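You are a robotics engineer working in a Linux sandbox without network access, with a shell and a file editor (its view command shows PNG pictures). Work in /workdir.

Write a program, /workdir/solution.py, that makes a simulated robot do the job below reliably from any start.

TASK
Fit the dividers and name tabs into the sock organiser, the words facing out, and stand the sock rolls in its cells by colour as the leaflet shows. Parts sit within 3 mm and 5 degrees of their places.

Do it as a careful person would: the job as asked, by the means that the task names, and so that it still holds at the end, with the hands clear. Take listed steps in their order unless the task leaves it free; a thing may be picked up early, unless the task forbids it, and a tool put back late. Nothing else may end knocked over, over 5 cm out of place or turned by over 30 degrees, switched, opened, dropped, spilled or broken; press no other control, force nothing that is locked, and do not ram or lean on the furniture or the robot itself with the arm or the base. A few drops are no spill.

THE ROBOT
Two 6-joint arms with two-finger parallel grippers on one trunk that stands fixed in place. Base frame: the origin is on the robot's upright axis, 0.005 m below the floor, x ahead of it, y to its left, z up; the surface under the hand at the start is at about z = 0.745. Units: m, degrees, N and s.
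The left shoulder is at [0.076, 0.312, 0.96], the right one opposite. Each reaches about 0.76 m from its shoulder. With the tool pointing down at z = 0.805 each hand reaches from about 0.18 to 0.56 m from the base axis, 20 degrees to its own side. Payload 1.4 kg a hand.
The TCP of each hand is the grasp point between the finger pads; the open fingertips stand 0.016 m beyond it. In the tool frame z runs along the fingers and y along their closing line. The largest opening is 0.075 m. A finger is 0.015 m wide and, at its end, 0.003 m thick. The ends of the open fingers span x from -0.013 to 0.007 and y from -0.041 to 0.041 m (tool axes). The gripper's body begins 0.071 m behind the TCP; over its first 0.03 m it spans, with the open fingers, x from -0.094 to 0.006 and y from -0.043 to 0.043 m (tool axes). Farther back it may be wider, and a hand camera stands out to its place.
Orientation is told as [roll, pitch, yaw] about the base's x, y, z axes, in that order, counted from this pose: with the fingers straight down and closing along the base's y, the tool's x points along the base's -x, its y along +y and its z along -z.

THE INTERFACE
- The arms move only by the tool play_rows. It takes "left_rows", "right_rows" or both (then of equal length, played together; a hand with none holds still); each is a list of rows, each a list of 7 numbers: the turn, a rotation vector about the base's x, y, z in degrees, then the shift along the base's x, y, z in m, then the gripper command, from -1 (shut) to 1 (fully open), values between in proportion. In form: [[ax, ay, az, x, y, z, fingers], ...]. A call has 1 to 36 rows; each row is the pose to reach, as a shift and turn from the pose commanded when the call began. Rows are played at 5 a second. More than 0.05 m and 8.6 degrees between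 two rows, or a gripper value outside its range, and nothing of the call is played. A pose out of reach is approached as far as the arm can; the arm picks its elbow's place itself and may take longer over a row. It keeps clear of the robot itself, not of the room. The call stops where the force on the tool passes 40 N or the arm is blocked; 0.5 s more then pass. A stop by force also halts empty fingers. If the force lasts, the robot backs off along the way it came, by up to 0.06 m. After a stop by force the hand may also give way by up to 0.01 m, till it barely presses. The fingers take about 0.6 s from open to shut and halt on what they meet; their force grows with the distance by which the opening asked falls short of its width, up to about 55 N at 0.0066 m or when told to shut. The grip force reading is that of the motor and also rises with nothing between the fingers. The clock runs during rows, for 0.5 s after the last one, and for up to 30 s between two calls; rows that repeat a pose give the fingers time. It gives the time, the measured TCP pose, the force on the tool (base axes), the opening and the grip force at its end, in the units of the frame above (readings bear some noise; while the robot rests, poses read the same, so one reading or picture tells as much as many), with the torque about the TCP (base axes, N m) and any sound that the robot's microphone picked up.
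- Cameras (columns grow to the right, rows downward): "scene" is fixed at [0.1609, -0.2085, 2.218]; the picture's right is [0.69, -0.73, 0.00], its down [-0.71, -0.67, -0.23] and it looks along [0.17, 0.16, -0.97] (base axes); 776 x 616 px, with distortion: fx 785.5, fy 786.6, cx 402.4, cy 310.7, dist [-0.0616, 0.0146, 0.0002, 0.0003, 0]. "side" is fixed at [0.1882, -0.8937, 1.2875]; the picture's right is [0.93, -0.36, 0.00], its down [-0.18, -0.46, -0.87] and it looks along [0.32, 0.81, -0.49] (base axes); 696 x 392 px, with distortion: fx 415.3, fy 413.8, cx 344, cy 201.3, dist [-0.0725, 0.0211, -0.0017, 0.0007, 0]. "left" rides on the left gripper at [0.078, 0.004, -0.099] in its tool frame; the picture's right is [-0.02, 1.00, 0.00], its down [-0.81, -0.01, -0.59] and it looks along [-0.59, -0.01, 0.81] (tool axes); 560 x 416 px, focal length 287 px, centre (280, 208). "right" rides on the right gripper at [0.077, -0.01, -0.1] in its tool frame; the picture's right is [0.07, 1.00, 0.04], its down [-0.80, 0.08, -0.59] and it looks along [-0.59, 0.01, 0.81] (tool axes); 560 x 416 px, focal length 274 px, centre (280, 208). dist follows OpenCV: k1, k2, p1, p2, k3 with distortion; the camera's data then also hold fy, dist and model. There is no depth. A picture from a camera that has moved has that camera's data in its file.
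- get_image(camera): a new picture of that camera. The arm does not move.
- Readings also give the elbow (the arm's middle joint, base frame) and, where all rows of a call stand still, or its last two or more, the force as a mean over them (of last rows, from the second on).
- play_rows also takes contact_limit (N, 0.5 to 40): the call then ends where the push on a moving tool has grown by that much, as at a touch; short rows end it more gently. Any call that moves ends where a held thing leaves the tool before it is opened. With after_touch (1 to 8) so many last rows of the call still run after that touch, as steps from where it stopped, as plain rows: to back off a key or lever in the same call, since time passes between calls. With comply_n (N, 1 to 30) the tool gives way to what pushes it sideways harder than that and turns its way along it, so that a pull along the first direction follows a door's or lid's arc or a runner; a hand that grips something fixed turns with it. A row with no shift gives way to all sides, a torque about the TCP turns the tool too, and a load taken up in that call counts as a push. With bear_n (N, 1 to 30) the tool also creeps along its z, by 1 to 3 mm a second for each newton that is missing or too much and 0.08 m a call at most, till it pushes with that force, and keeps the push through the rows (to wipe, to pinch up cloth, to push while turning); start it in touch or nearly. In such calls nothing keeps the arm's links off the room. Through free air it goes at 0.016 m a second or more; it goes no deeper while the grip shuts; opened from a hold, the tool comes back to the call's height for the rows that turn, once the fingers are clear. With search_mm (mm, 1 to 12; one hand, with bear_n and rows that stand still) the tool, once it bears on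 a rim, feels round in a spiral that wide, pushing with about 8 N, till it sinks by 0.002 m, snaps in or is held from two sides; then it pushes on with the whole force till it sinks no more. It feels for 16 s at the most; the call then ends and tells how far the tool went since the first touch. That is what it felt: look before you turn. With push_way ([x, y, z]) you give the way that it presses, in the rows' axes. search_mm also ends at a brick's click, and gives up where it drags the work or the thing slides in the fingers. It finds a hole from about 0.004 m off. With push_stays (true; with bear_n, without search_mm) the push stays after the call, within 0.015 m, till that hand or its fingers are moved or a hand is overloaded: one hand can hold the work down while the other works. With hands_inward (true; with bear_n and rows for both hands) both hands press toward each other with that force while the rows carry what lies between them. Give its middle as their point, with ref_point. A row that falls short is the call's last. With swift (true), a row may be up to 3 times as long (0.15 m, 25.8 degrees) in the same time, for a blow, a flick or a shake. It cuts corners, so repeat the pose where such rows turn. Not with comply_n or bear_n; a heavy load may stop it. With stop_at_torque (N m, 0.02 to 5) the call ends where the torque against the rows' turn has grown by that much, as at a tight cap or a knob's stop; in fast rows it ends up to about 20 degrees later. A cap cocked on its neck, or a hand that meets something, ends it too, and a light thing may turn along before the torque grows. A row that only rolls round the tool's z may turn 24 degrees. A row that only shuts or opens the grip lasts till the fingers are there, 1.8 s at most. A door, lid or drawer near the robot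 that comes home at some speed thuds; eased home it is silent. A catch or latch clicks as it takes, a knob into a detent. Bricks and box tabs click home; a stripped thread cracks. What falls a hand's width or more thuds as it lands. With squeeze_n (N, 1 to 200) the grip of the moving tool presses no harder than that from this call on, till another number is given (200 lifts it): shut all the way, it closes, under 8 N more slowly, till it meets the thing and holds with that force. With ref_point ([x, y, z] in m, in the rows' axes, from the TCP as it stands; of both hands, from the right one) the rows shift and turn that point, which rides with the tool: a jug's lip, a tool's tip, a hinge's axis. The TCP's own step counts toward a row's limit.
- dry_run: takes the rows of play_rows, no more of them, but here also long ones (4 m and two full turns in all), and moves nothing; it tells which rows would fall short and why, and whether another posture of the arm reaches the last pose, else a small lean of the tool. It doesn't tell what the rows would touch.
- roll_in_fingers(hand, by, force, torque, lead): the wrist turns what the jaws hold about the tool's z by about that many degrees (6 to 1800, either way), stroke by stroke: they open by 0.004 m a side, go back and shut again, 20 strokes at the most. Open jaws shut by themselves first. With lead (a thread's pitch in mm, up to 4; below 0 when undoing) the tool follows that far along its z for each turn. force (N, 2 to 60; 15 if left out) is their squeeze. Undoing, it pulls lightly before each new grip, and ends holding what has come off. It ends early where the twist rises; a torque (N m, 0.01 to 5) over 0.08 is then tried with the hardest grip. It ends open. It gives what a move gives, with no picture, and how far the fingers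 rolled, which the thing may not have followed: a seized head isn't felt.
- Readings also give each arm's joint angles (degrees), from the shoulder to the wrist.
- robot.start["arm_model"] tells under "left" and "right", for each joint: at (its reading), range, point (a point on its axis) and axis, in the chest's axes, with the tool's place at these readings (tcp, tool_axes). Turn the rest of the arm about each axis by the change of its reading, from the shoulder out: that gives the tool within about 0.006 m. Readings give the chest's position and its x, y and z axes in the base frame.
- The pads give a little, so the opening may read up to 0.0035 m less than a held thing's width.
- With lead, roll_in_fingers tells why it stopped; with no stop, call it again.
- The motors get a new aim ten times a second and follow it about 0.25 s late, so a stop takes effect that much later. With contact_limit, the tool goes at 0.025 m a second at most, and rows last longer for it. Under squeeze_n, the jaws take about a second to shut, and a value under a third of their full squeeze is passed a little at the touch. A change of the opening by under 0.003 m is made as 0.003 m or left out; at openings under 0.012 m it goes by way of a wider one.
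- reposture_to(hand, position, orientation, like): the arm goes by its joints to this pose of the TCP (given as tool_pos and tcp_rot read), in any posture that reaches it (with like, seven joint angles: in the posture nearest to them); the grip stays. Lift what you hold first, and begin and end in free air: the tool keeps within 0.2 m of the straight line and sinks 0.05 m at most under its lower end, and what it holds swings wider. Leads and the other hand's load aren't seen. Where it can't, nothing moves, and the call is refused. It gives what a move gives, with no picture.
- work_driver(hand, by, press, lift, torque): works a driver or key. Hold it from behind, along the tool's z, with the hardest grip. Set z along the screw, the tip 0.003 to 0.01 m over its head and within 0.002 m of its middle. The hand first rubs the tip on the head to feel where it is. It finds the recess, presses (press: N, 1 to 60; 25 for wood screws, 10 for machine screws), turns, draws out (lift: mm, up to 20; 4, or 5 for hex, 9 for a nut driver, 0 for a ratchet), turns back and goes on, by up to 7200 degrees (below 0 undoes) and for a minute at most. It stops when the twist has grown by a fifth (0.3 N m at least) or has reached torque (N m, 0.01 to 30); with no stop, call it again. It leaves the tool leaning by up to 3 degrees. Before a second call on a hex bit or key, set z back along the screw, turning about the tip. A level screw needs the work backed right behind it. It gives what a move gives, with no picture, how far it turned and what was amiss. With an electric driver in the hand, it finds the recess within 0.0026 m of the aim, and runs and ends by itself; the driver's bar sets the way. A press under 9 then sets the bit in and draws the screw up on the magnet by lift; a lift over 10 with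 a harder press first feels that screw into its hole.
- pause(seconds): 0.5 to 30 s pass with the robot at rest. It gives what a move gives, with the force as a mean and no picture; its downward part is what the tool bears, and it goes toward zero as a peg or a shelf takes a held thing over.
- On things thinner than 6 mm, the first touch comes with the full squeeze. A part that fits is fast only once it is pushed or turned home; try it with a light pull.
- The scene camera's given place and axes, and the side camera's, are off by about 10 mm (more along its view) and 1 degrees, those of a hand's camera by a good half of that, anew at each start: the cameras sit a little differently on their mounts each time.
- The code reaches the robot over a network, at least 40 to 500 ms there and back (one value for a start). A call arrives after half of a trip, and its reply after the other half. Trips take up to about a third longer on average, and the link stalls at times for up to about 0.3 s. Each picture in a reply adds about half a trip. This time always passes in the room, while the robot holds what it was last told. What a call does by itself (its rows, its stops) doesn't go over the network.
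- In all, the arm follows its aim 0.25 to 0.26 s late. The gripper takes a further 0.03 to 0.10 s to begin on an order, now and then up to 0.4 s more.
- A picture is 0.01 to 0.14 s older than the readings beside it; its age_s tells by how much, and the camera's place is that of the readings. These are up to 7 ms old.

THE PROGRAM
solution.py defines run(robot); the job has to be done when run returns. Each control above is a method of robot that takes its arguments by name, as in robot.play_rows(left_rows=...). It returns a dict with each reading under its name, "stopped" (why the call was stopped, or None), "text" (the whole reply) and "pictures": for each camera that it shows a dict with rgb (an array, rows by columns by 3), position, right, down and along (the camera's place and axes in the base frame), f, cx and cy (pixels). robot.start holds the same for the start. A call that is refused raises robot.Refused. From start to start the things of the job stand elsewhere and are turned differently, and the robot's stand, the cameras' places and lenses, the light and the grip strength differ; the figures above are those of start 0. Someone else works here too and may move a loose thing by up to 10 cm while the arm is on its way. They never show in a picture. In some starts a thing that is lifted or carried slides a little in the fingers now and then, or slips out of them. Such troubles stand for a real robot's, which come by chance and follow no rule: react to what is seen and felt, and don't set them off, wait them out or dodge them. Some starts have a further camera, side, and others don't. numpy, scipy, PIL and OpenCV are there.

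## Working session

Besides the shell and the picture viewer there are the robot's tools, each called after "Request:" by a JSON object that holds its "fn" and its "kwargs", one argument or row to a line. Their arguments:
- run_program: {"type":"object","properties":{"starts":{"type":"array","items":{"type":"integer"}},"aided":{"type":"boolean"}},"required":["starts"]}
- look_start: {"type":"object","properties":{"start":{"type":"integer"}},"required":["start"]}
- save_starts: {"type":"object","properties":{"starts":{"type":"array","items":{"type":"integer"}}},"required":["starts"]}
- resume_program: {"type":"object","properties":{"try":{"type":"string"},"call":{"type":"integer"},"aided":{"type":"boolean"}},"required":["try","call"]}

Start 0 reads:
t: 0.0
left_tool_pos: [0.257, 0.473, 0.9773]
left_tcp_rot: [1.1, -0.1, 0.0]
left_force: [-0.5, 0.6, -0.4]
left_wrist_torque: [-0.01, 0.02, 0.0]
left_width: 0.075
left_finger_force: 0.1
left_joint angles: [-35.2, 4.7, 0.0, 100.3, 74.3, 90.9, -35.2]
left_elbow: [0.094, 0.3241, 1.2229]
right_tool_pos: [0.2603, -0.0797, 1.0211]
right_tcp_rot: [-0.1, 0.5, 0.2]
right_force: [0.1, 0.3, -0.4]
right_wrist_torque: [-0.01, 0.0, 0.01]
right_width: 0.075
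right_finger_force: 0.0
right_joint angles: [42.0, 13.8, 0.0, 79.8, 86.9, 89.8, 41.8]
right_elbow: [0.122, -0.245, 1.2161]
chest position: [0.0001, 0.0001, 0.96]
chest axes: [[1.0, -0.0004, 0.0], [0.0004, 1.0, 0.0], [0.0, 0.0, 1.0]]
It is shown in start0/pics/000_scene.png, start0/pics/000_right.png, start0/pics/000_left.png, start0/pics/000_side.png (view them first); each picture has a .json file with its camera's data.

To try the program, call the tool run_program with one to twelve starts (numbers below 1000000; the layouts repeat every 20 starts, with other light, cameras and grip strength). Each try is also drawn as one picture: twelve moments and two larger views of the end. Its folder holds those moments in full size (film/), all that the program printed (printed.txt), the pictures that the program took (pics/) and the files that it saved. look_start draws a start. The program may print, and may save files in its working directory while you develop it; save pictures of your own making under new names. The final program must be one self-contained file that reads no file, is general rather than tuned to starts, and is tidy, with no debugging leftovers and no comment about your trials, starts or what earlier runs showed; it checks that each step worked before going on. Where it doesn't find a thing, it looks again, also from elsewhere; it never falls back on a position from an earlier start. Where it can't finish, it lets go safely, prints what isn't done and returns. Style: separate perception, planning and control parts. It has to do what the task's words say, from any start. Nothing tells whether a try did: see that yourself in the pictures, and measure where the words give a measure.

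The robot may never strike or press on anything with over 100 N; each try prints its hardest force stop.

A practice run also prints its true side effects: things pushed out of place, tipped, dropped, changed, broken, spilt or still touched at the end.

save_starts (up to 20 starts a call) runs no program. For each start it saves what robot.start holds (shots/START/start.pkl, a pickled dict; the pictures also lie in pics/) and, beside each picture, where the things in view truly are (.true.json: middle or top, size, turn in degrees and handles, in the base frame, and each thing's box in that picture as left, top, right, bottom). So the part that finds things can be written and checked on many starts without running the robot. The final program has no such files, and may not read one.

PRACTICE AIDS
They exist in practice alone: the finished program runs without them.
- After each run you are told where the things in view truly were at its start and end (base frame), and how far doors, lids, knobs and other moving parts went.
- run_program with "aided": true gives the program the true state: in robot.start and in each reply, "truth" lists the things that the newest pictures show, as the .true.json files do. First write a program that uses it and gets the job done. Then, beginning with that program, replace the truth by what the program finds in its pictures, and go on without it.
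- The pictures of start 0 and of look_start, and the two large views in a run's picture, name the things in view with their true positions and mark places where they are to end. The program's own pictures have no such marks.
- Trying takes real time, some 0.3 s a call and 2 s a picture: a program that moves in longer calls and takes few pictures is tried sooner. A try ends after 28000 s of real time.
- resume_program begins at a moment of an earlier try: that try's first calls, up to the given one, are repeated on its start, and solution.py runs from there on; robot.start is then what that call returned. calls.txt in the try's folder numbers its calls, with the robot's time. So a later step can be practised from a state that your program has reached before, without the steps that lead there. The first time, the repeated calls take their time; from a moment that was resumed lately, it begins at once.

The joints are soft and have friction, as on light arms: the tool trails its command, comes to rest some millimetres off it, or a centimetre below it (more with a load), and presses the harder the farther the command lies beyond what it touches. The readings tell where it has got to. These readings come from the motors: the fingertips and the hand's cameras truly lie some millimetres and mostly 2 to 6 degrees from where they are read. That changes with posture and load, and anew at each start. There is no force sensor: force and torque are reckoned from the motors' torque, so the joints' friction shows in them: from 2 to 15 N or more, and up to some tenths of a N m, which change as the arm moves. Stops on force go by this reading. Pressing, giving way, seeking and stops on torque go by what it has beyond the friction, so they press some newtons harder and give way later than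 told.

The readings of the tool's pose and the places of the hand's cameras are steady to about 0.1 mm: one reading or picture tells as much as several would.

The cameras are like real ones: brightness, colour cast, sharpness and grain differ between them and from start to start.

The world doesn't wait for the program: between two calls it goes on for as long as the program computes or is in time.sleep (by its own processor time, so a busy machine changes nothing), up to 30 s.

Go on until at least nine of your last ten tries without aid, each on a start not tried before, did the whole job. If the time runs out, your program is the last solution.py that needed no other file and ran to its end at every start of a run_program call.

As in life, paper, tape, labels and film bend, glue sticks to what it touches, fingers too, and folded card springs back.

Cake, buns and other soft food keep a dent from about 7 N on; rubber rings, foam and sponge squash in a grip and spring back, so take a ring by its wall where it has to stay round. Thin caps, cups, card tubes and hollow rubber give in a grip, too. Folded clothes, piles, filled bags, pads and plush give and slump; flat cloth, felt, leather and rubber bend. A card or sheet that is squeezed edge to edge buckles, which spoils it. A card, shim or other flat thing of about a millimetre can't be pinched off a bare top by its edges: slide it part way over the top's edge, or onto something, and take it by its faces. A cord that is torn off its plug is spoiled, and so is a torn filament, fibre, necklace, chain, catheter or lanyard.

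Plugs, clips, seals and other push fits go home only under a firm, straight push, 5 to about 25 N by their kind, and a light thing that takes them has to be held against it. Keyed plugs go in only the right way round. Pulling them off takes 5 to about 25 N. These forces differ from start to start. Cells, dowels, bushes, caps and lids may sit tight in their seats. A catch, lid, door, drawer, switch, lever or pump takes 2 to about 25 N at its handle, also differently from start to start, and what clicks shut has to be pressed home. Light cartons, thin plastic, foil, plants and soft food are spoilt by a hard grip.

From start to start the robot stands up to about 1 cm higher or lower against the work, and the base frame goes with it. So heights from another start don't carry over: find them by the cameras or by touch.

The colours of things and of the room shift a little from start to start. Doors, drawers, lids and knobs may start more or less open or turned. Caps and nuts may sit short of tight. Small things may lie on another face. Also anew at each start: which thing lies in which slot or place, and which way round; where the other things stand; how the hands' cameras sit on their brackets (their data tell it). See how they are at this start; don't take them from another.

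```bash
cd /workdir; ls -laR . | head -50; cat start0/pics/*.json; nproc; free -g; python3 -V; pip list 2>/dev/null
```

```text
.:
total 16
drwxr-xr-x  4 agent agent 4096 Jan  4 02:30 .
drwxr-xr-x 22 root  root  4096 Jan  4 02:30 ..
drwxr-xr-x  2 agent agent 4096 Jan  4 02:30 pics
drwxr-xr-x  3 agent agent 4096 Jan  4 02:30 start0

./pics:
total 8
drwxr-xr-x 2 agent agent 4096 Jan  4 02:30 .
drwxr-xr-x 4 agent agent 4096 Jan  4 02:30 ..

./start0:
total 12
drwxr-xr-x 3 agent agent 4096 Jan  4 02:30 .
drwxr-xr-x 4 agent agent 4096 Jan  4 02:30 ..
drwxr-xr-x 2 agent agent 4096 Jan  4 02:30 pics

./start0/pics:
total 1860
drwxr-xr-x 2 agent agent   4096 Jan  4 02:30 .
drwxr-xr-x 3 agent agent   4096 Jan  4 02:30 ..
-rw-r--r-- 1 agent agent    196 Jan  1  1970 000_left.json
-rw-r--r-- 1 agent agent 311552 Jan  1  1970 000_left.png
-rw-r--r-- 1 agent agent    200 Jan  1  1970 000_right.json
-rw-r--r-- 1 agent agent 386447 Jan  1  1970 000_right.png
-rw-r--r-- 1 agent agent    272 Jan  1  1970 000_scene.json
-rw-r--r-- 1 agent agent 715997 Jan  1  1970 000_scene.png
-rw-r--r-- 1 agent agent    276 Jan  1  1970 000_side.json
-rw-r--r-- 1 agent agent 455466 Jan  1  1970 000_side.png
{"position": [0.1784, 0.4767, 1.0766], "right": [0.0171, 0.9998, 0.0158], "down": [0.8055, -0.0232, 0.5923], "along": [0.5925, 0.0025, -0.8056], "f": 287.0, "cx": 280.0, "cy": 208.0, "age_s": 0.1}{"position": [0.1851, -0.0893, 1.1218], "right": [-0.0744, 0.9963, -0.0434], "down": [0.8073, 0.0857, 0.5839], "along": [0.5855, 0.0083, -0.8107], "f": 273.6, "cx": 280.0, "cy": 208.0, "age_s": 0.102}{"position": [0.1609, -0.2085, 2.218], "right": [0.686, -0.7276, 0.0], "down": [-0.7073, -0.6668, -0.2347], "along": [0.1708, 0.161, -0.9721], "f": 785.5, "cx": 402.4, "cy": 310.7, "fy": 786.6, "dist": [-0.0616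, 0.0146, 0.0002, 0.0003, 0], "model": "radial", "age_s": 0.1}{"position": [0.1882, -0.8937, 1.2875], "right": [0.9318, -0.363, 0.0], "down": [-0.1777, -0.4562, -0.872], "along": [0.3165, 0.8125, -0.4896], "f": 415.3, "cx": 344.0, "cy": 201.3, "fy": 413.8, "dist": [-0.0725, 0.0211, -0.0017, 0.0007, 0], "model": "radial", "age_s": 0.084}2
               total        used        free      shared  buff/cache   available
Mem:               3           0           3           0           0           3
Swap:              0           0           0
Python 3.13.15
```

View /workdir/start0/pics/000_scene.png

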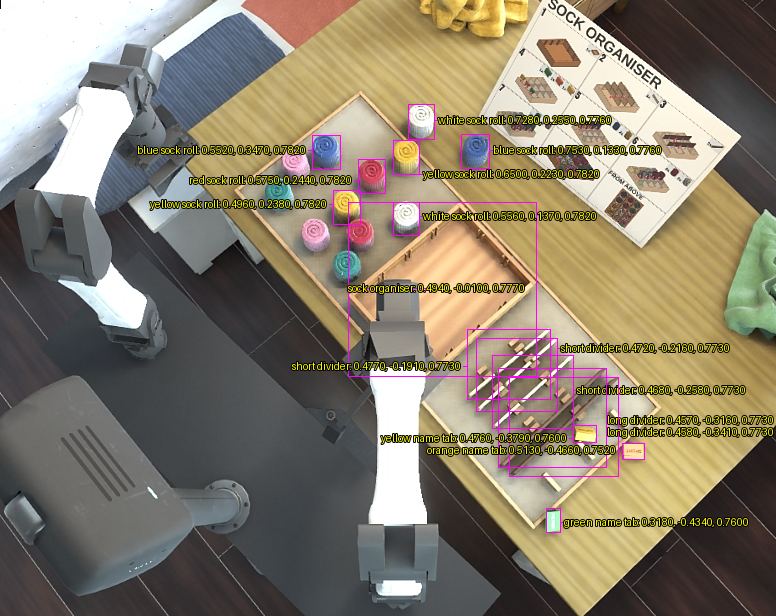

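View /workdir/start0/pics/000_right.png

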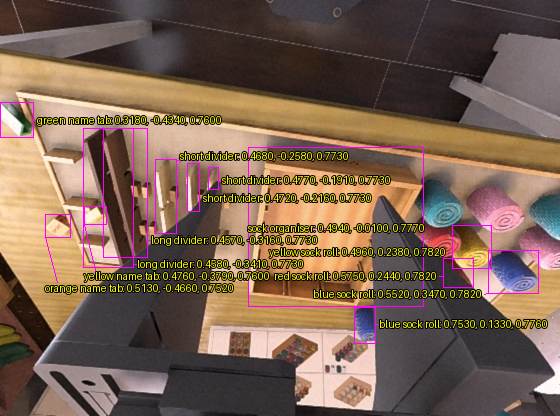

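View /workdir/start0/pics/000_left.png

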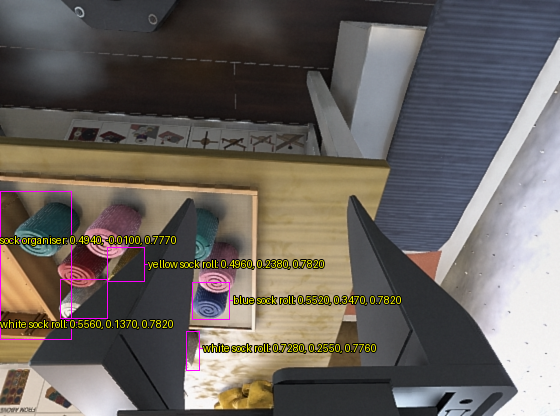

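View /workdir/start0/pics/000_side.png

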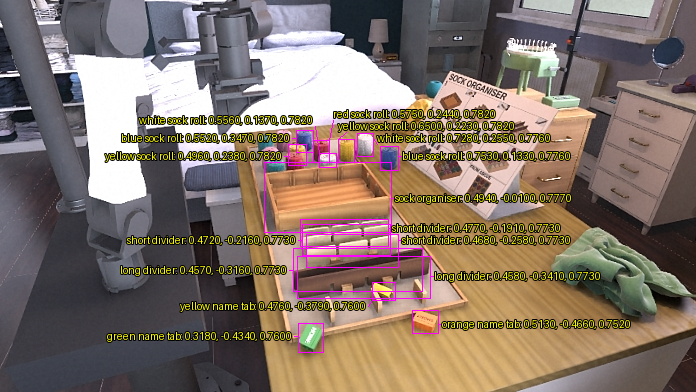

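Request:
{"fn": "save_starts", "kwargs": {
  "starts": [0,1,2,3,4,5,6,7,8,9,10,11,12,13,14,15,16,17,18,19]
}}

```text
shots/0: start.pkl, pics/000_scene.true.json, pics/000_right.true.json, pics/000_left.true.json, pics/000_side.true.json
shots/1: start.pkl, pics/000_scene.true.json, pics/000_right.true.json, pics/000_left.true.json, pics/000_side.true.json
shots/2: start.pkl, pics/000_scene.true.json, pics/000_right.true.json, pics/000_left.true.json, pics/000_side.true.json
shots/3: start.pkl, pics/000_scene.true.json, pics/000_right.true.json, pics/000_left.true.json, pics/000_side.true.json
shots/4: start.pkl, pics/000_scene.true.json, pics/000_right.true.json, pics/000_left.true.json, pics/000_side.true.json
shots/5: start.pkl, pics/000_scene.true.json, pics/000_right.true.json, pics/000_left.true.json, pics/000_side.true.json
shots/6: start.pkl, pics/000_scene.true.json, pics/000_right.true.json, pics/000_left.true.json, pics/000_side.true.json
shots/7: start.pkl, pics/000_scene.true.json, pics/000_right.true.json, pics/000_left.true.json, pics/000_side.true.json
shots/8: start.pkl, pics/000_scene.true.json, pics/000_right.true.json, pics/000_left.true.json, pics/000_side.true.json
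shots/9: start.pkl, pics/000_scene.true.json, pics/000_right.true.json, pics/000_left.true.json, pics/000_side.true.json
shots/10: start.pkl, pics/000_scene.true.json, pics/000_right.true.json, pics/000_left.true.json, pics/000_side.true.json
shots/11: start.pkl, pics/000_scene.true.json, pics/000_right.true.json, pics/000_left.true.json, pics/000_side.true.json
shots/12: start.pkl, pics/000_scene.true.json, pics/000_right.true.json, pics/000_left.true.json, pics/000_side.true.json
shots/13: start.pkl, pics/000_scene.true.json, pics/000_right.true.json, pics/000_left.true.json, pics/000_side.true.json
shots/14: start.pkl, pics/000_scene.true.json, pics/000_right.true.json, pics/000_left.true.json, pics/000_side.true.json
shots/15: start.pkl, pics/000_scene.true.json, pics/000_right.true.json, pics/000_left.true.json, pics/000_side.true.json
shots/16: start.pkl, pics/000_scene.true.json, pics/000_right.true.json, pics/000_left.true.json, pics/000_side.true.json
shots/17: start.pkl, pics/000_scene.true.json, pics/000_right.true.json, pics/000_left.true.json, pics/000_side.true.json
shots/18: start.pkl, pics/000_scene.true.json, pics/000_right.true.json, pics/000_left.true.json, pics/000_side.true.json
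shots/19: start.pkl, pics/000_scene.true.json, pics/000_right.true.json, pics/000_left.true.json, pics/000_side.true.json
```

Request:
{"fn": "look_start", "kwargs": {
  "start": 1
}}

```text
t: 0.0
left_tool_pos: [0.317, 0.1033, 0.9645]
left_tcp_rot: [-0.3, 0.0, -0.1]
left_force: [0.6, -0.7, 0.0]
left_wrist_torque: [0.04, 0.03, -0.03]
left_width: 0.075
left_finger_force: 0.0
left_joint angles: [33.0, 19.2, 0.0, 85.7, 75.0, 89.7, 32.9]
left_elbow: [0.149, 0.242, 1.2091]
right_tool_pos: [0.3378, -0.2501, 1.0064]
right_tcp_rot: [0.3, 0.2, 0.0]
right_force: [-0.1, 1.0, 0.3]
right_wrist_torque: [-0.01, -0.01, 0.0]
right_width: 0.075
right_finger_force: 0.0
right_joint angles: [8.7, 12.2, 0.0, 85.1, 82.9, 89.7, 8.7]
right_elbow: [0.1349, -0.2889, 1.218]
chest position: [0.0, 0.0, 0.9601]
chest axes: [[1.0, 0.0, 0.0], [0.0, 1.0, 0.0], [0.0, 0.0, 1.0]]
pictures: runs/002_start1/pics/000_scene.png, runs/002_start1/pics/000_right.png, runs/002_start1/pics/000_left.png, runs/002_start1/pics/000_side.png
```

```bash
cd /workdir; ls shots/0 shots/0/pics; cat shots/0/pics/000_scene.true.json; echo; cat shots/0/pics/000_side.true.json; python3 -c "
import pickle
d=pickle.load(open('shots/0/start.pkl','rb'))
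for k,v in d.items():
    if k=='pictures':
        for c,p in v.items(): print(c,{a:(b.shape if a=='rgb' else b) for a,b in p.items()})
    else: print(k,repr(v))
import cv2,scipy,numpy;print(cv2.__version__,scipy.__version__,numpy.__version__)
"; python3 -c "import matplotlib"; python3 -c "import torch"; python3 -c "import sklearn"; which gcc cc
```

```text
shots/0:
pics
start.pkl

shots/0/pics:
000_left.json
000_left.png
000_left.true.json
000_right.json
000_right.png
000_right.true.json
000_scene.json
000_scene.png
000_scene.true.json
000_side.json
000_side.png
000_side.true.json
{"time_s": 0.0, "things": [{"name": "sock organiser", "centre": [0.494, -0.01, 0.777], "size": [0.212, 0.279, 0.052], "yaw": -96.0, "tilt": 0, "foot_top_z": [0.751, 0.803], "box": [348, 202, 536, 376]}, {"name": "short divider", "centre": [0.477, -0.191, 0.773], "size": [0.193, 0.005, 0.044], "yaw": 172.0, "tilt": 0, "foot_top_z": [0.751, 0.795], "box": [467, 329, 550, 399]}, {"name": "short divider", "centre": [0.472, -0.216, 0.773], "size": [0.193, 0.005, 0.044], "yaw": 174.0, "tilt": 0, "foot_top_z": [0.751, 0.795], "box": [476, 338, 557, 411]}, {"name": "short divider", "centre": [0.468, -0.258, 0.773], "size": [0.193, 0.005, 0.044], "yaw": 174.0, "tilt": 0, "foot_top_z": [0.751, 0.795], "box": [492, 355, 573, 428]}, {"name": "long divider", "centre": [0.457, -0.316, 0.773], "size": [0.26, 0.005, 0.044], "yaw": 174.0, "tilt": 0, "foot_top_z": [0.751, 0.795], "box": [498, 368, 606, 467]}, {"name": "long divider", "centre": [0.458, -0.341, 0.773], "size": [0.26, 0.005, 0.044], "yaw": 174.0, "tilt": 0, "foot_top_z": [0.751, 0.795], "box": [509, 377, 618, 476]}, {"name": "yellow name tab", "centre": [0.476, -0.379, 0.76], "size": [0.036, 0.015, 0.028], "yaw": 125.0, "tilt": 31, "foot_top_z":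 [0.744, 0.776], "box": [573, 425, 596, 442]}, {"name": "orange name tab", "centre": [0.513, -0.466, 0.752], "size": [0.036, 0.015, 0.028], "yaw": 131.0, "tilt": 90, "foot_top_z": [0.745, 0.76], "box": [622, 443, 644, 459]}, {"name": "green name tab", "centre": [0.318, -0.434, 0.76], "size": [0.036, 0.015, 0.028], "yaw": -137.0, "tilt": 103, "foot_top_z": [0.745, 0.775], "box": [546, 508, 560, 532]}, {"name": "yellow sock roll", "centre": [0.496, 0.238, 0.782], "size": [0.051, 0.051, 0.062], "yaw": -129.0, "tilt": 0, "foot_top_z": [0.751, 0.813], "box": [333, 190, 360, 224]}, {"name": "yellow sock roll", "centre": [0.65, 0.223, 0.782], "size": [0.051, 0.051, 0.062], "yaw": -21.0, "tilt": 0, "foot_top_z": [0.751, 0.813], "box": [393, 140, 419, 174]}, {"name": "blue sock roll", "centre": [0.753, 0.133, 0.776], "size": [0.051, 0.051, 0.062], "yaw": -50.0, "tilt": 0, "foot_top_z": [0.745, 0.807], "box": [461, 134, 489, 168]}, {"name": "blue sock roll", "centre": [0.552, 0.347, 0.782], "size": [0.051, 0.051, 0.062], "yaw": 170.0, "tilt": 0, "foot_top_z": [0.751, 0.813], "box": [312, 135, 340, 169]}, {"name": "white sock roll", "centre": [0.556, 0.137, 0.782], "size": [0.051, 0.051, 0.062], "yaw": 81.0, "tilt": 0, "foot_top_z": [0.751, 0.813], "box": [393, 202, 419, 235]}, {"name": "white sock roll", "centre": [0.728, 0.255, 0.776], "size": [0.051, 0.051, 0.062], "yaw": 84.0, "tilt": 0, "foot_top_z": [0.745, 0.807], "box": [408, 104, 434, 139]}, {"name": "red sock roll", "centre": [0.575, 0.244, 0.782], "size": [0.051, 0.051, 0.062], "yaw": 92.0, "tilt": 0, "foot_top_z": [0.751, 0.813], "box": [358, 159, 385, 193]}]}
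{"time_s": 0.0, "things": [{"name": "sock organiser", "centre": [0.494, -0.01, 0.777], "size": [0.212, 0.279, 0.052], "yaw": -96.0, "tilt": 0, "foot_top_z": [0.751, 0.803], "box": [264, 162, 391, 232]}, {"name": "short divider", "centre": [0.477, -0.191, 0.773], "size": [0.193, 0.005, 0.044], "yaw": 172.0, "tilt": 0, "foot_top_z": [0.751, 0.795], "box": [300, 219, 388, 246]}, {"name": "short divider", "centre": [0.472, -0.216, 0.773], "size": [0.193, 0.005, 0.044], "yaw": 174.0, "tilt": 0, "foot_top_z": [0.751, 0.795], "box": [302, 224, 390, 255]}, {"name": "short divider", "centre": [0.468, -0.258, 0.773], "size": [0.193, 0.005, 0.044], "yaw": 174.0, "tilt": 0, "foot_top_z": [0.751, 0.795], "box": [306, 234, 398, 267]}, {"name": "long divider", "centre": [0.457, -0.316, 0.773], "size": [0.26, 0.005, 0.044], "yaw": 174.0, "tilt": 0, "foot_top_z": [0.751, 0.795], "box": [293, 248, 422, 291]}, {"name": "long divider", "centre": [0.458, -0.341, 0.773], "size": [0.26, 0.005, 0.044], "yaw": 174.0, "tilt": 0, "foot_top_z": [0.751, 0.795], "box": [297, 256, 430, 298]}, {"name": "yellow name tab", "centre": [0.476, -0.379, 0.76], "size": [0.036, 0.015, 0.028], "yaw": 125.0, "tilt": 31, "foot_top_z": [0.744, 0.776], "box": [372, 282, 395, 300]}, {"name": "orange name tab", "centre": [0.513, -0.466, 0.752], "size": [0.036, 0.015, 0.028], "yaw": 131.0, "tilt": 90, "foot_top_z": [0.745, 0.76], "box": [412, 310, 438, 333]}, {"name": "green name tab", "centre": [0.318, -0.434, 0.76], "size": [0.036, 0.015, 0.028], "yaw": -137.0, "tilt": 103, "foot_top_z": [0.745, 0.775], "box": [298, 323, 323, 352]}, {"name": "yellow sock roll", "centre": [0.496, 0.238, 0.782], "size": [0.051, 0.051, 0.062], "yaw": -129.0, "tilt": 0, "foot_top_z": [0.751, 0.813], "box": [288, 144, 306, 165]}, {"name":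 "yellow sock roll", "centre": [0.65, 0.223, 0.782], "size": [0.051, 0.051, 0.062], "yaw": -21.0, "tilt": 0, "foot_top_z": [0.751, 0.813], "box": [338, 139, 354, 162]}, {"name": "blue sock roll", "centre": [0.753, 0.133, 0.776], "size": [0.051, 0.051, 0.062], "yaw": -50.0, "tilt": 0, "foot_top_z": [0.745, 0.807], "box": [380, 146, 398, 170]}, {"name": "blue sock roll", "centre": [0.552, 0.347, 0.782], "size": [0.051, 0.051, 0.062], "yaw": 170.0, "tilt": 0, "foot_top_z": [0.751, 0.813], "box": [296, 130, 313, 152]}, {"name": "white sock roll", "centre": [0.556, 0.137, 0.782], "size": [0.051, 0.051, 0.062], "yaw": 81.0, "tilt": 0, "foot_top_z": [0.751, 0.813], "box": [319, 153, 336, 167]}, {"name": "white sock roll", "centre": [0.728, 0.255, 0.776], "size": [0.051, 0.051, 0.062], "yaw": 84.0, "tilt": 0, "foot_top_z": [0.745, 0.807], "box": [357, 133, 373, 156]}, {"name": "red sock roll", "centre": [0.575, 0.244, 0.782], "size": [0.051, 0.051, 0.062], "yaw": 92.0, "tilt": 0, "foot_top_z": [0.751, 0.813], "box": [313, 140, 329, 162]}]}stopped None
text 't: 0.0\nleft_tool_pos: [0.257, 0.473, 0.9773]\nleft_tcp_rot: [1.1, -0.1, 0.0]\nleft_force: [-0.5, 0.6, -0.4]\nleft_wrist_torque: [-0.01, 0.02, 0.0]\nleft_width: 0.075\nleft_finger_force: 0.1\nleft_joint angles: [-35.2, 4.7, 0.0, 100.3, 74.3, 90.9, -35.2]\nleft_elbow: [0.094, 0.3241, 1.2229]\nright_tool_pos: [0.2603, -0.0797, 1.0211]\nright_tcp_rot: [-0.1, 0.5, 0.2]\nright_force: [0.1, 0.3, -0.4]\nright_wrist_torque: [-0.01, 0.0, 0.01]\nright_width: 0.075\nright_finger_force: 0.0\nright_joint angles: [42.0, 13.8, 0.0, 79.8, 86.9, 89.8, 41.8]\nright_elbow: [0.122, -0.245, 1.2161]\nchest position: [0.0001, 0.0001, 0.96]\nchest axes: [[1.0, -0.0004, 0.0], [0.0004, 1.0, 0.0], [0.0, 0.0, 1.0]]'
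t 0.0
left_tool_pos [0.257, 0.473, 0.9773]
left_tcp_rot [1.1, -0.1, 0.0]
left_force [-0.5, 0.6, -0.4]
left_wrist_torque [-0.01, 0.02, 0.0]
left_width 0.075
left_finger_force 0.1
left_joint angles [-35.2, 4.7, 0.0, 100.3, 74.3, 90.9, -35.2]
left_elbow [0.094, 0.3241, 1.2229]
right_tool_pos [0.2603, -0.0797, 1.0211]
right_tcp_rot [-0.1, 0.5, 0.2]
right_force [0.1, 0.3, -0.4]
right_wrist_torque [-0.01, 0.0, 0.01]
right_width 0.075
right_finger_force 0.0
right_joint angles [42.0, 13.8, 0.0, 79.8, 86.9, 89.8, 41.8]
right_elbow [0.122, -0.245, 1.2161]
chest position [0.0001, 0.0001, 0.96]
chest axes [[1.0, -0.0004, 0.0], [0.0004, 1.0, 0.0], [0.0, 0.0, 1.0]]
scene {'position': array([ 0.1609, -0.2085,  2.218 ]), 'right': array([ 0.686 , -0.7276,  0.    ]), 'down': array([-0.7073, -0.6668, -0.2347]), 'along': array([ 0.1708,  0.161 , -0.9721]), 'f': 785.5, 'cx': 402.4, 'cy': 310.7, 'fy': 786.6, 'dist': array([-0.0616,  0.0146,  0.0002,  0.0003,  0.    ]), 'model': 'radial', 'age_s': 0.1, 'rgb': (616, 776, 3)}
right {'position': array([ 0.1851, -0.0893,  1.1218]), 'right': array([-0.0744,  0.9963, -0.0434]), 'down': array([0.8073, 0.0857, 0.5839]), 'along': array([ 0.5855,  0.0083, -0.8107]), 'f': 273.6, 'cx': 280.0, 'cy': 208.0, 'age_s': 0.102, 'rgb': (416, 560, 3)}
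left {'position': array([0.1784, 0.4767, 1.0766]), 'right': array([0.0171, 0.9998, 0.0158]), 'down': array([ 0.8055, -0.0232,  0.5923]), 'along': array([ 0.5925,  0.0025, -0.8056]), 'f': 287.0, 'cx': 280.0, 'cy': 208.0, 'age_s': 0.1, 'rgb': (416, 560, 3)}
side {'position': array([ 0.1882, -0.8937,  1.2875]), 'right': array([ 0.9318, -0.363 ,  0.    ]), 'down': array([-0.1777, -0.4562, -0.872 ]), 'along': array([ 0.3165,  0.8125, -0.4896]), 'f': 415.3, 'cx': 344.0, 'cy': 201.3, 'fy': 413.8, 'dist': array([-0.0725,  0.0211, -0.0017,  0.0007,  0.    ]), 'model': 'radial', 'age_s': 0.084, 'rgb': (392, 696, 3)}
arm_model {'left': {'at': [-35.22, 4.69, 0.01, 100.34, 74.26, 90.87, -35.16], 'range': [[-148.0, 173.0], [-88.0, 118.0], [0.0, 0.0], [2.0, 175.0], [-88.0, 88.0], [2.0, 178.0], [-118.0, 118.0]], 'point': [[0.06, 0.3, -0.0409], [0.0764, 0.3115, 0.0], [0.0764, 0.3115, 0.0], [0.094, 0.324, 0.2631], [0.3, 0.4694, 0.2575], [0.333, 0.4927, 0.184], [0.3008, 0.4706, 0.1482]], 'axis': [[0.0, 0.0, -1.0], [-0.5767, 0.817, 0.0], [0.0, 0.0, 0.0], [-0.5767, 0.817, 0.0], [-0.5767, 0.817, 0.0], [0.8169, 0.5766, 0.0125], [-0.0014, -0.0197, 0.9998]], 'slides': [False, False, False, False, False, False, False], 'tcp': [0.257, 0.4732, 0.0172], 'tool_axes': [[-1.0, -0.0012, -0.0014], [-0.0012, 0.9998, 0.0197], [0.0014, 0.0197, -0.9998]]}, 'right': {'at': [41.96, 13.79, 0.0, 79.76, 86.91, 89.78, 41.76], 'range': [[-148.0, 173.0], [-88.0, 118.0], [0.0, 0.0], [2.0, 175.0], [-88.0, 88.0], [2.0, 178.0], [-118.0, 118.0]], 'point': [[0.06, -0.3, -0.0409], [0.0749, -0.2866, 0.0], [0.0749, -0.2866, 0.0], [0.1217, -0.2445, 0.2564], [0.3063, -0.0786, 0.3011], [0.3352, -0.0526, 0.2268], [0.3055, -0.0791, 0.1918]], 'axis': [[0.0, 0.0, 1.0], [-0.6686, 0.7437, 0.0], [0.0, 0.0, 0.0], [-0.6686, 0.7437, 0.0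], [-0.6686, 0.7437, 0.0], [-0.7436, -0.6685, 0.0081], [-0.0086, -0.0025, -1.0]], 'slides': [False, False, False, False, False, False, False], 'tcp': [0.2604, -0.0796, 0.0612], 'tool_axes': [[-1.0, -0.0034, 0.0086], [-0.0034, 1.0, -0.0025], [-0.0086, -0.0025, -1.0]]}}
4.12.0 1.16.1 2.3.5Traceback (most recent call last):
  File "<string>", line 1, in <module>
    import matplotlib
ModuleNotFoundError: No module named 'matplotlib'
Traceback (most recent call last):
  File "<string>", line 1, in <module>
    import torch
ModuleNotFoundError: No module named 'torch'
Traceback (most recent call last):
  File "<string>", line 1, in <module>
    import sklearn
ModuleNotFoundError: No module named 'sklearn'
which: no gcc in (/usr/local/sbin:/usr/local/bin:/usr/sbin:/usr/bin:/sbin:/bin)
which: no cc in (/usr/local/sbin:/usr/local/bin:/usr/sbin:/usr/bin:/sbin:/bin)
```

View /workdir/runs/002_start1/pics/000_scene.png

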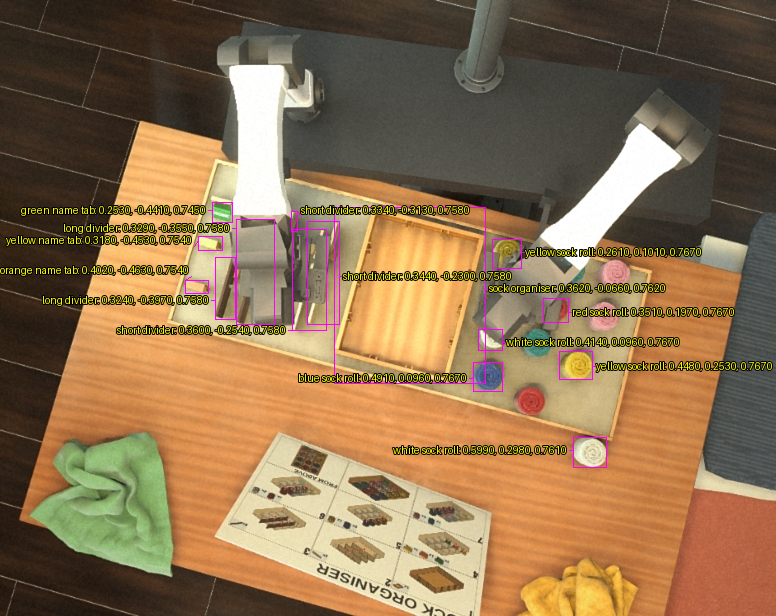

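```bash
cd /workdir; mkdir -p v; cat > lib0.py <<'E'
import pickle,json,numpy as np,cv2,os
def st(i): return pickle.load(open(f'shots/{i}/start.pkl','rb'))
def truth(i):
    out={}
    for c in ['scene','side','left','right']:
        p=f'shots/{i}/pics/000_{c}.true.json'
        if os.path.exists(p):
            for t in json.load(open(p))['things']:
                out[(t['name'],tuple(t.get('centre',t.get('top'))))]=t
    return list(out.values())
def save(n,rgb): cv2.imwrite('v/'+n,cv2.cvtColor(rgb,cv2.COLOR_RGB2BGR))
E
python3 -c "
from lib0 import *
for i in range(20):
    d=st(i)
    print('---',i,{c:(p['rgb'].shape[:2],p['f'],p['position'].tolist()) for c,p in d['pictures'].items()})
    for t in truth(i):
        print('  ',t['name'],t['centre'],t['size'],t['yaw'],t['tilt'],t['foot_top_z'],[k for k in t if k not in ('name','centre','size','yaw','tilt','foot_top_z','box')])
" > v/truth.txt; head -120 v/truth.txt; python3 -c "
from lib0 import *
for k in range(5):
    ims=[cv2.resize(st(i)['pictures']['scene']['rgb'],(776,616)) for i in range(4*k,4*k+4)]
    save(f'sc{k}.png',np.vstack([np.hstack(ims[:2]),np.hstack(ims[2:])]))
"
```

```text
--- 0 {'scene': ((616, 776), 785.5, [0.1609, -0.2085, 2.218]), 'right': ((416, 560), 273.6, [0.1851, -0.0893, 1.1218]), 'left': ((416, 560), 287.0, [0.1784, 0.4767, 1.0766]), 'side': ((392, 696), 415.3, [0.1882, -0.8937, 1.2875])}
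   sock organiser [0.494, -0.01, 0.777] [0.212, 0.279, 0.052] -96.0 0 [0.751, 0.803] []
   short divider [0.477, -0.191, 0.773] [0.193, 0.005, 0.044] 172.0 0 [0.751, 0.795] []
   short divider [0.472, -0.216, 0.773] [0.193, 0.005, 0.044] 174.0 0 [0.751, 0.795] []
   short divider [0.468, -0.258, 0.773] [0.193, 0.005, 0.044] 174.0 0 [0.751, 0.795] []
   long divider [0.457, -0.316, 0.773] [0.26, 0.005, 0.044] 174.0 0 [0.751, 0.795] []
   long divider [0.458, -0.341, 0.773] [0.26, 0.005, 0.044] 174.0 0 [0.751, 0.795] []
   yellow name tab [0.476, -0.379, 0.76] [0.036, 0.015, 0.028] 125.0 31 [0.744, 0.776] []
   orange name tab [0.513, -0.466, 0.752] [0.036, 0.015, 0.028] 131.0 90 [0.745, 0.76] []
   green name tab [0.318, -0.434, 0.76] [0.036, 0.015, 0.028] -137.0 103 [0.745, 0.775] []
   yellow sock roll [0.496, 0.238, 0.782] [0.051, 0.051, 0.062] -129.0 0 [0.751, 0.813] []
   yellow sock roll [0.65, 0.223, 0.782] [0.051, 0.051, 0.062] -21.0 0 [0.751, 0.813] []
   blue sock roll [0.753, 0.133, 0.776] [0.051, 0.051, 0.062] -50.0 0 [0.745, 0.807] []
   blue sock roll [0.552, 0.347, 0.782] [0.051, 0.051, 0.062] 170.0 0 [0.751, 0.813] []
   white sock roll [0.556, 0.137, 0.782] [0.051, 0.051, 0.062] 81.0 0 [0.751, 0.813] []
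   white sock roll [0.728, 0.255, 0.776] [0.051, 0.051, 0.062] 84.0 0 [0.745, 0.807] []
   red sock roll [0.575, 0.244, 0.782] [0.051, 0.051, 0.062] 92.0 0 [0.751, 0.813] []
--- 1 {'scene': ((616, 776), 765.6, [0.5328, -0.0512, 2.1838]), 'right': ((416, 560), 299.7, [0.2589, -0.2644, 1.1063]), 'left': ((416, 560), 261.4, [0.2307, 0.1176, 1.0672]), 'side': ((392, 696), 436.2, [-0.0022, -0.8521, 1.1767])}
   sock organiser [0.362, -0.066, 0.762] [0.212, 0.279, 0.052] -97.0 0 [0.736, 0.788] []
   short divider [0.344, -0.23, 0.758] [0.193, 0.005, 0.044] 173.0 0 [0.736, 0.78] []
   short divider [0.36, -0.254, 0.758] [0.193, 0.005, 0.044] 172.0 0 [0.736, 0.78] []
   short divider [0.334, -0.313, 0.758] [0.193, 0.005, 0.044] 173.0 0 [0.736, 0.78] []
   long divider [0.329, -0.355, 0.758] [0.26, 0.005, 0.044] 173.0 0 [0.736, 0.78] []
   long divider [0.324, -0.397, 0.758] [0.26, 0.005, 0.044] 173.0 0 [0.736, 0.78] []
   yellow name tab [0.318, -0.453, 0.754] [0.036, 0.015, 0.028] -97.0 0 [0.74, 0.768] []
   orange name tab [0.402, -0.463, 0.754] [0.036, 0.015, 0.028] -97.0 0 [0.74, 0.768] []
   green name tab [0.253, -0.441, 0.745] [0.036, 0.015, 0.028] 83.0 37 [0.73, 0.761] []
   yellow sock roll [0.448, 0.253, 0.767] [0.051, 0.051, 0.062] 136.0 0 [0.736, 0.798] []
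   yellow sock roll [0.261, 0.101, 0.767] [0.051, 0.051, 0.062] -90.0 0 [0.736, 0.798] []
   blue sock roll [0.491, 0.096, 0.767] [0.051, 0.051, 0.062] 176.0 0 [0.736, 0.798] []
   blue sock roll [0.345, 0.133, 0.767] [0.051, 0.051, 0.062] -32.0 0 [0.736, 0.798] []
   white sock roll [0.414, 0.096, 0.767] [0.051, 0.051, 0.062] -124.0 0 [0.736, 0.798] []
   white sock roll [0.599, 0.298, 0.761] [0.051, 0.051, 0.062] 32.0 0 [0.73, 0.792] []
   red sock roll [0.351, 0.197, 0.767] [0.051, 0.051, 0.062] 34.0 0 [0.736, 0.798] []
--- 2 {'scene': ((616, 776), 594.5, [0.6915, 0.1205, 1.8229]), 'right': ((416, 560), 258.0, [0.2364, -0.1055, 1.0673]), 'left': ((416, 560), 280.4, [0.2359, 0.2363, 1.1177]), 'side': ((392, 696), 506.7, [0.0388, -0.7795, 1.1889])}
   sock organiser [0.437, 0.066, 0.767] [0.212, 0.279, 0.052] -94.0 0 [0.741, 0.793] []
   short divider [0.426, -0.078, 0.763] [0.193, 0.005, 0.044] -177.0 0 [0.741, 0.785] []
   short divider [0.423, -0.141, 0.763] [0.193, 0.005, 0.044] 176.0 0 [0.741, 0.785] []
   short divider [0.41, -0.182, 0.763] [0.193, 0.005, 0.044] 177.0 0 [0.741, 0.785] []
   long divider [0.417, -0.224, 0.763] [0.26, 0.005, 0.044] 176.0 0 [0.741, 0.785] []
   long divider [0.412, -0.247, 0.763] [0.26, 0.005, 0.044] 177.0 0 [0.741, 0.785] []
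   yellow name tab [0.37, -0.334, 0.751] [0.036, 0.015, 0.028] 64.0 94 [0.741, 0.762] []
   orange name tab [0.462, -0.378, 0.749] [0.036, 0.015, 0.028] 42.0 74 [0.733, 0.765] []
   green name tab [0.274, -0.315, 0.749] [0.036, 0.015, 0.028] 122.0 90 [0.741, 0.756] []
   yellow sock roll [0.381, 0.252, 0.772] [0.051, 0.051, 0.062] 85.0 0 [0.741, 0.803] []
   yellow sock roll [0.485, 0.221, 0.772] [0.051, 0.051, 0.062] -140.0 0 [0.741, 0.803] []
   blue sock roll [0.345, 0.328, 0.772] [0.051, 0.051, 0.062] -91.0 0 [0.741, 0.803] []
   blue sock roll [0.321, 0.23, 0.772] [0.051, 0.051, 0.062] -135.0 0 [0.741, 0.803] []
   white sock roll [0.499, 0.297, 0.772] [0.051, 0.051, 0.062] 145.0 0 [0.741, 0.803] []
   white sock roll [0.66, 0.368, 0.766] [0.051, 0.051, 0.062] 11.0 0 [0.735, 0.797] []
   red sock roll [0.433, 0.405, 0.772] [0.051, 0.051, 0.062] 4.0 0 [0.741, 0.803] []
--- 3 {'scene': ((616, 776), 570.7, [0.2658, 0.0653, 1.8755]), 'right': ((416, 560), 247.5, [0.2092, -0.4199, 1.1007]), 'left': ((416, 560), 285.3, [0.1451, 0.5021, 1.0813]), 'side': ((392, 696), 496.7, [-0.0425, 1.1386, 1.4285])}
   sock organiser [0.491, 0.076, 0.779] [0.212, 0.279, 0.052] -88.0 0 [0.753, 0.805] []
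   short divider [0.496, -0.107, 0.775] [0.193, 0.005, 0.044] -178.0 0 [0.753, 0.797] []
   short divider [0.5, -0.131, 0.775] [0.193, 0.005, 0.044] -178.0 0 [0.753, 0.797] []
   short divider [0.495, -0.155, 0.775] [0.193, 0.005, 0.044] 180.0 0 [0.753, 0.797] []
   long divider [0.504, -0.214, 0.775] [0.26, 0.005, 0.044] -178.0 0 [0.753, 0.797] []
   long divider [0.506, -0.256, 0.775] [0.26, 0.005, 0.044] -178.0 0 [0.753, 0.797] []
   yellow name tab [0.508, -0.313, 0.771] [0.036, 0.015, 0.028] -88.0 0 [0.757, 0.785] []
   orange name tab [0.593, -0.31, 0.771] [0.036, 0.015, 0.028] -88.0 0 [0.757, 0.785] []
   green name tab [0.377, -0.342, 0.763] [0.036, 0.015, 0.028] -165.0 75 [0.751, 0.775] []
   yellow sock roll [0.606, 0.357, 0.784] [0.051, 0.051, 0.062] -164.0 0 [0.753, 0.815] []
   yellow sock roll [0.366, 0.415, 0.784] [0.051, 0.051, 0.062] -140.0 0 [0.753, 0.815] []
   blue sock roll [0.541, 0.232, 0.784] [0.051, 0.051, 0.062] -105.0 0 [0.753, 0.815] []
   blue sock roll [0.522, 0.321, 0.784] [0.051, 0.051, 0.062] -166.0 0 [0.753, 0.815] []
   white sock roll [0.463, 0.242, 0.784] [0.051, 0.051, 0.062] 108.0 0 [0.753, 0.815] []
   white sock roll [0.606, 0.475, 0.784] [0.051, 0.051, 0.062] 104.0 0 [0.753, 0.815] []
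   red sock roll [0.455, 0.41, 0.784] [0.051, 0.051, 0.062] -172.0 0 [0.753, 0.815] []
--- 4 {'scene': ((616, 776), 546.9, [0.7461, -0.0312, 1.7651]), 'right': ((416, 560), 308.9, [0.1885, -0.048, 1.08]), 'left': ((416, 560), 270.7, [0.1809, 0.2112, 1.1361]), 'side': ((392, 696), 486.9, [0.0012, 0.8013, 1.2391])}
   sock organiser [0.4, 0.093, 0.779] [0.212, 0.279, 0.052] -85.0 0 [0.753, 0.805] []
   short divider [0.414, -0.072, 0.775] [0.193, 0.005, 0.044] -176.0 0 [0.753, 0.797] []
   short divider [0.418, -0.113, 0.775] [0.193, 0.005, 0.044] -175.0 0 [0.753, 0.797] []
   short divider [0.422, -0.155, 0.775] [0.193, 0.005, 0.044] -175.0 0 [0.753, 0.797] []
   long divider [0.425, -0.197, 0.775] [0.26, 0.005, 0.044] -175.0 0 [0.753, 0.797] []
   long divider [0.429, -0.239, 0.775] [0.26, 0.005, 0.044] -175.0 0 [0.753, 0.797] []
   yellow name tab [0.434, -0.296, 0.771] [0.036, 0.015, 0.028] -85.0 0 [0.757, 0.785] []
   orange name tab [0.518, -0.288, 0.771] [0.036, 0.015, 0.028] -85.0 0 [0.757, 0.785] []
   green name tab [0.349, -0.303, 0.771] [0.036, 0.015, 0.028] -85.0 0 [0.757, 0.785] []
   yellow sock roll [0.263, 0.338, 0.784] [0.051, 0.051, 0.062] 170.0 0 [0.753, 0.815] []
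   yellow sock roll [0.339, 0.433, 0.784] [0.051, 0.051, 0.062] -159.0 0 [0.753, 0.815] []
   blue sock roll [0.496, 0.422, 0.784] [0.051, 0.051, 0.062] 99.0 0 [0.753, 0.815] []
   blue sock roll [0.35, 0.329, 0.784] [0.051, 0.051, 0.062] -102.0 0 [0.753, 0.815] []
   white sock roll [0.266, 0.231, 0.784] [0.051, 0.051, 0.062] -93.0 0 [0.753, 0.815] []
   white sock roll [0.408, 0.369, 0.784] [0.051, 0.051, 0.062] -143.0 0 [0.753, 0.815] []
   red sock roll [0.269, 0.427, 0.784] [0.051, 0.051, 0.062] 106.0 0 [0.753, 0.815] []
--- 5 {'scene': ((616, 776), 812.7, [0.0858, -0.1364, 2.1786]), 'right': ((416, 560), 256.8, [0.2347, -0.1249, 1.0798]), 'left': ((416, 560), 296.4, [0.1856, 0.4631, 1.1181]), 'side': ((392, 696), 516.8, [0.005, -1.5369, 1.5547])}
   sock organiser [0.511, -0.007, 0.775] [0.212, 0.279, 0.052] -96.0 0 [0.749, 0.801] []
   short divider [0.494, -0.171, 0.771] [0.193, 0.005, 0.044] 174.0 0 [0.749, 0.793] []
   short divider [0.49, -0.213, 0.771] [0.193, 0.005, 0.044] 174.0 0 [0.749, 0.793] []
   short divider [0.485, -0.255, 0.771] [0.193, 0.005, 0.044] 174.0 0 [0.749, 0.793] []
   long divider [0.481, -0.297, 0.771] [0.26, 0.005, 0.044] 174.0 0 [0.749, 0.793] []
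   long divider [0.476, -0.338, 0.771] [0.26, 0.005, 0.044] 174.0 0 [0.749, 0.793] []
   yellow name tab [0.461, -0.452, 0.75] [0.036, 0.015, 0.028] -18.0 90 [0.743, 0.758] []
   orange name tab [0.551, -0.364, 0.756] [0.036, 0.015, 0.028] -6.0 90 [0.749, 0.764] []
   green name tab [0.325, -0.384, 0.759] [0.036, 0.015, 0.028] 71.0 76 [0.747, 0.77] []
   yellow sock roll [0.406, 0.261, 0.78] [0.051, 0.051, 0.062] -47.0 0 [0.749, 0.811] []
   yellow sock roll [0.491, 0.244, 0.78] [0.051, 0.051, 0.062] -128.0 0 [0.749, 0.811] []
   blue sock roll [0.643, 0.167, 0.78] [0.051, 0.051, 0.062] -39.0 0 [0.749, 0.811] []
   blue sock roll [0.523, 0.335, 0.78] [0.051, 0.051, 0.062] -115.0 0 [0.749, 0.811] []
   white sock roll [0.397, 0.161, 0.78] [0.051, 0.051, 0.062] -67.0 0 [0.749, 0.811] []
   white sock roll [0.751, 0.388, 0.774] [0.051, 0.051, 0.062] 125.0 0 [0.743, 0.805] []
   red sock roll [0.611, 0.319, 0.78] [0.051, 0.051, 0.062] -36.0 0 [0.749, 0.811] []
--- 6 {'scene': ((616, 776), 675.0, [0.7495, -0.2362, 1.7782]), 'right': ((416, 560), 256.6, [0.1824, -0.0737, 1.1155]), 'left': ((416, 560), 289.9, [0.2286, 0.1238, 1.0681]), 'side': ((392, 696), 501.6, [0.2593, 0.8277, 1.2359])}
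   sock organiser [0.434, 0.02, 0.764] [0.212, 0.279, 0.052] -91.0 0 [0.738, 0.79] []
   short divider [0.43, -0.145, 0.76] [0.193, 0.005, 0.044] 179.0 0 [0.738, 0.782] []
   short divider [0.429, -0.187, 0.76] [0.193, 0.005, 0.044] 179.0 0 [0.738, 0.782] []
   short divider [0.428, -0.229, 0.76] [0.193, 0.005, 0.044] 179.0 0 [0.738, 0.782] []
   long divider [0.427, -0.271, 0.76] [0.26, 0.005, 0.044] 179.0 0 [0.738, 0.782] []
   long divider [0.426, -0.313, 0.76] [0.26, 0.005, 0.044] 179.0 0 [0.738, 0.782] []
   yellow name tab [0.457, -0.399, 0.75] [0.036, 0.015, 0.028] -128.0 82 [0.737, 0.762] []
   orange name tab [0.51, -0.372, 0.756] [0.036, 0.015, 0.028] -91.0 0 [0.742, 0.77] []
   green name tab [0.301, -0.386, 0.747] [0.036, 0.015, 0.028] -175.0 76 [0.736, 0.758] []
   yellow sock roll [0.492, 0.354, 0.769] [0.051, 0.051, 0.062] -53.0 0 [0.738, 0.8] []
   yellow sock roll [0.414, 0.264, 0.769] [0.051, 0.051, 0.062] 10.0 0 [0.738, 0.8] []
   blue sock roll [0.335, 0.343, 0.769] [0.051, 0.051, 0.062] -85.0 0 [0.738, 0.8] []
   blue sock roll [0.499, 0.272, 0.769] [0.051, 0.051, 0.062] 164.0 0 [0.738, 0.8] []
   white sock roll [0.404, 0.186, 0.769] [0.051, 0.051, 0.062] -173.0 0 [0.738, 0.8] []
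   white sock roll [0.734, 0.324, 0.763] [0.051, 0.051, 0.062] 100.0 0 [0.732, 0.794] []
   red sock roll [0.306, 0.197, 0.769] [0.051, 0.051, 0.062] -50.0 0 [0.738, 0.8] []
--- 7 {'scene': ((616, 776), 579.6, [0.1666, 0.1108, 1.8308]), 'right': ((416, 560), 277.7, [0.1928, -0.4505, 1.0685]), 'left': ((416, 560), 307.9, [0.1601, 0.4871, 1.0718]), 'side': ((392, 696), 432.0, [0.4166, -0.8964, 1.2143])}
```

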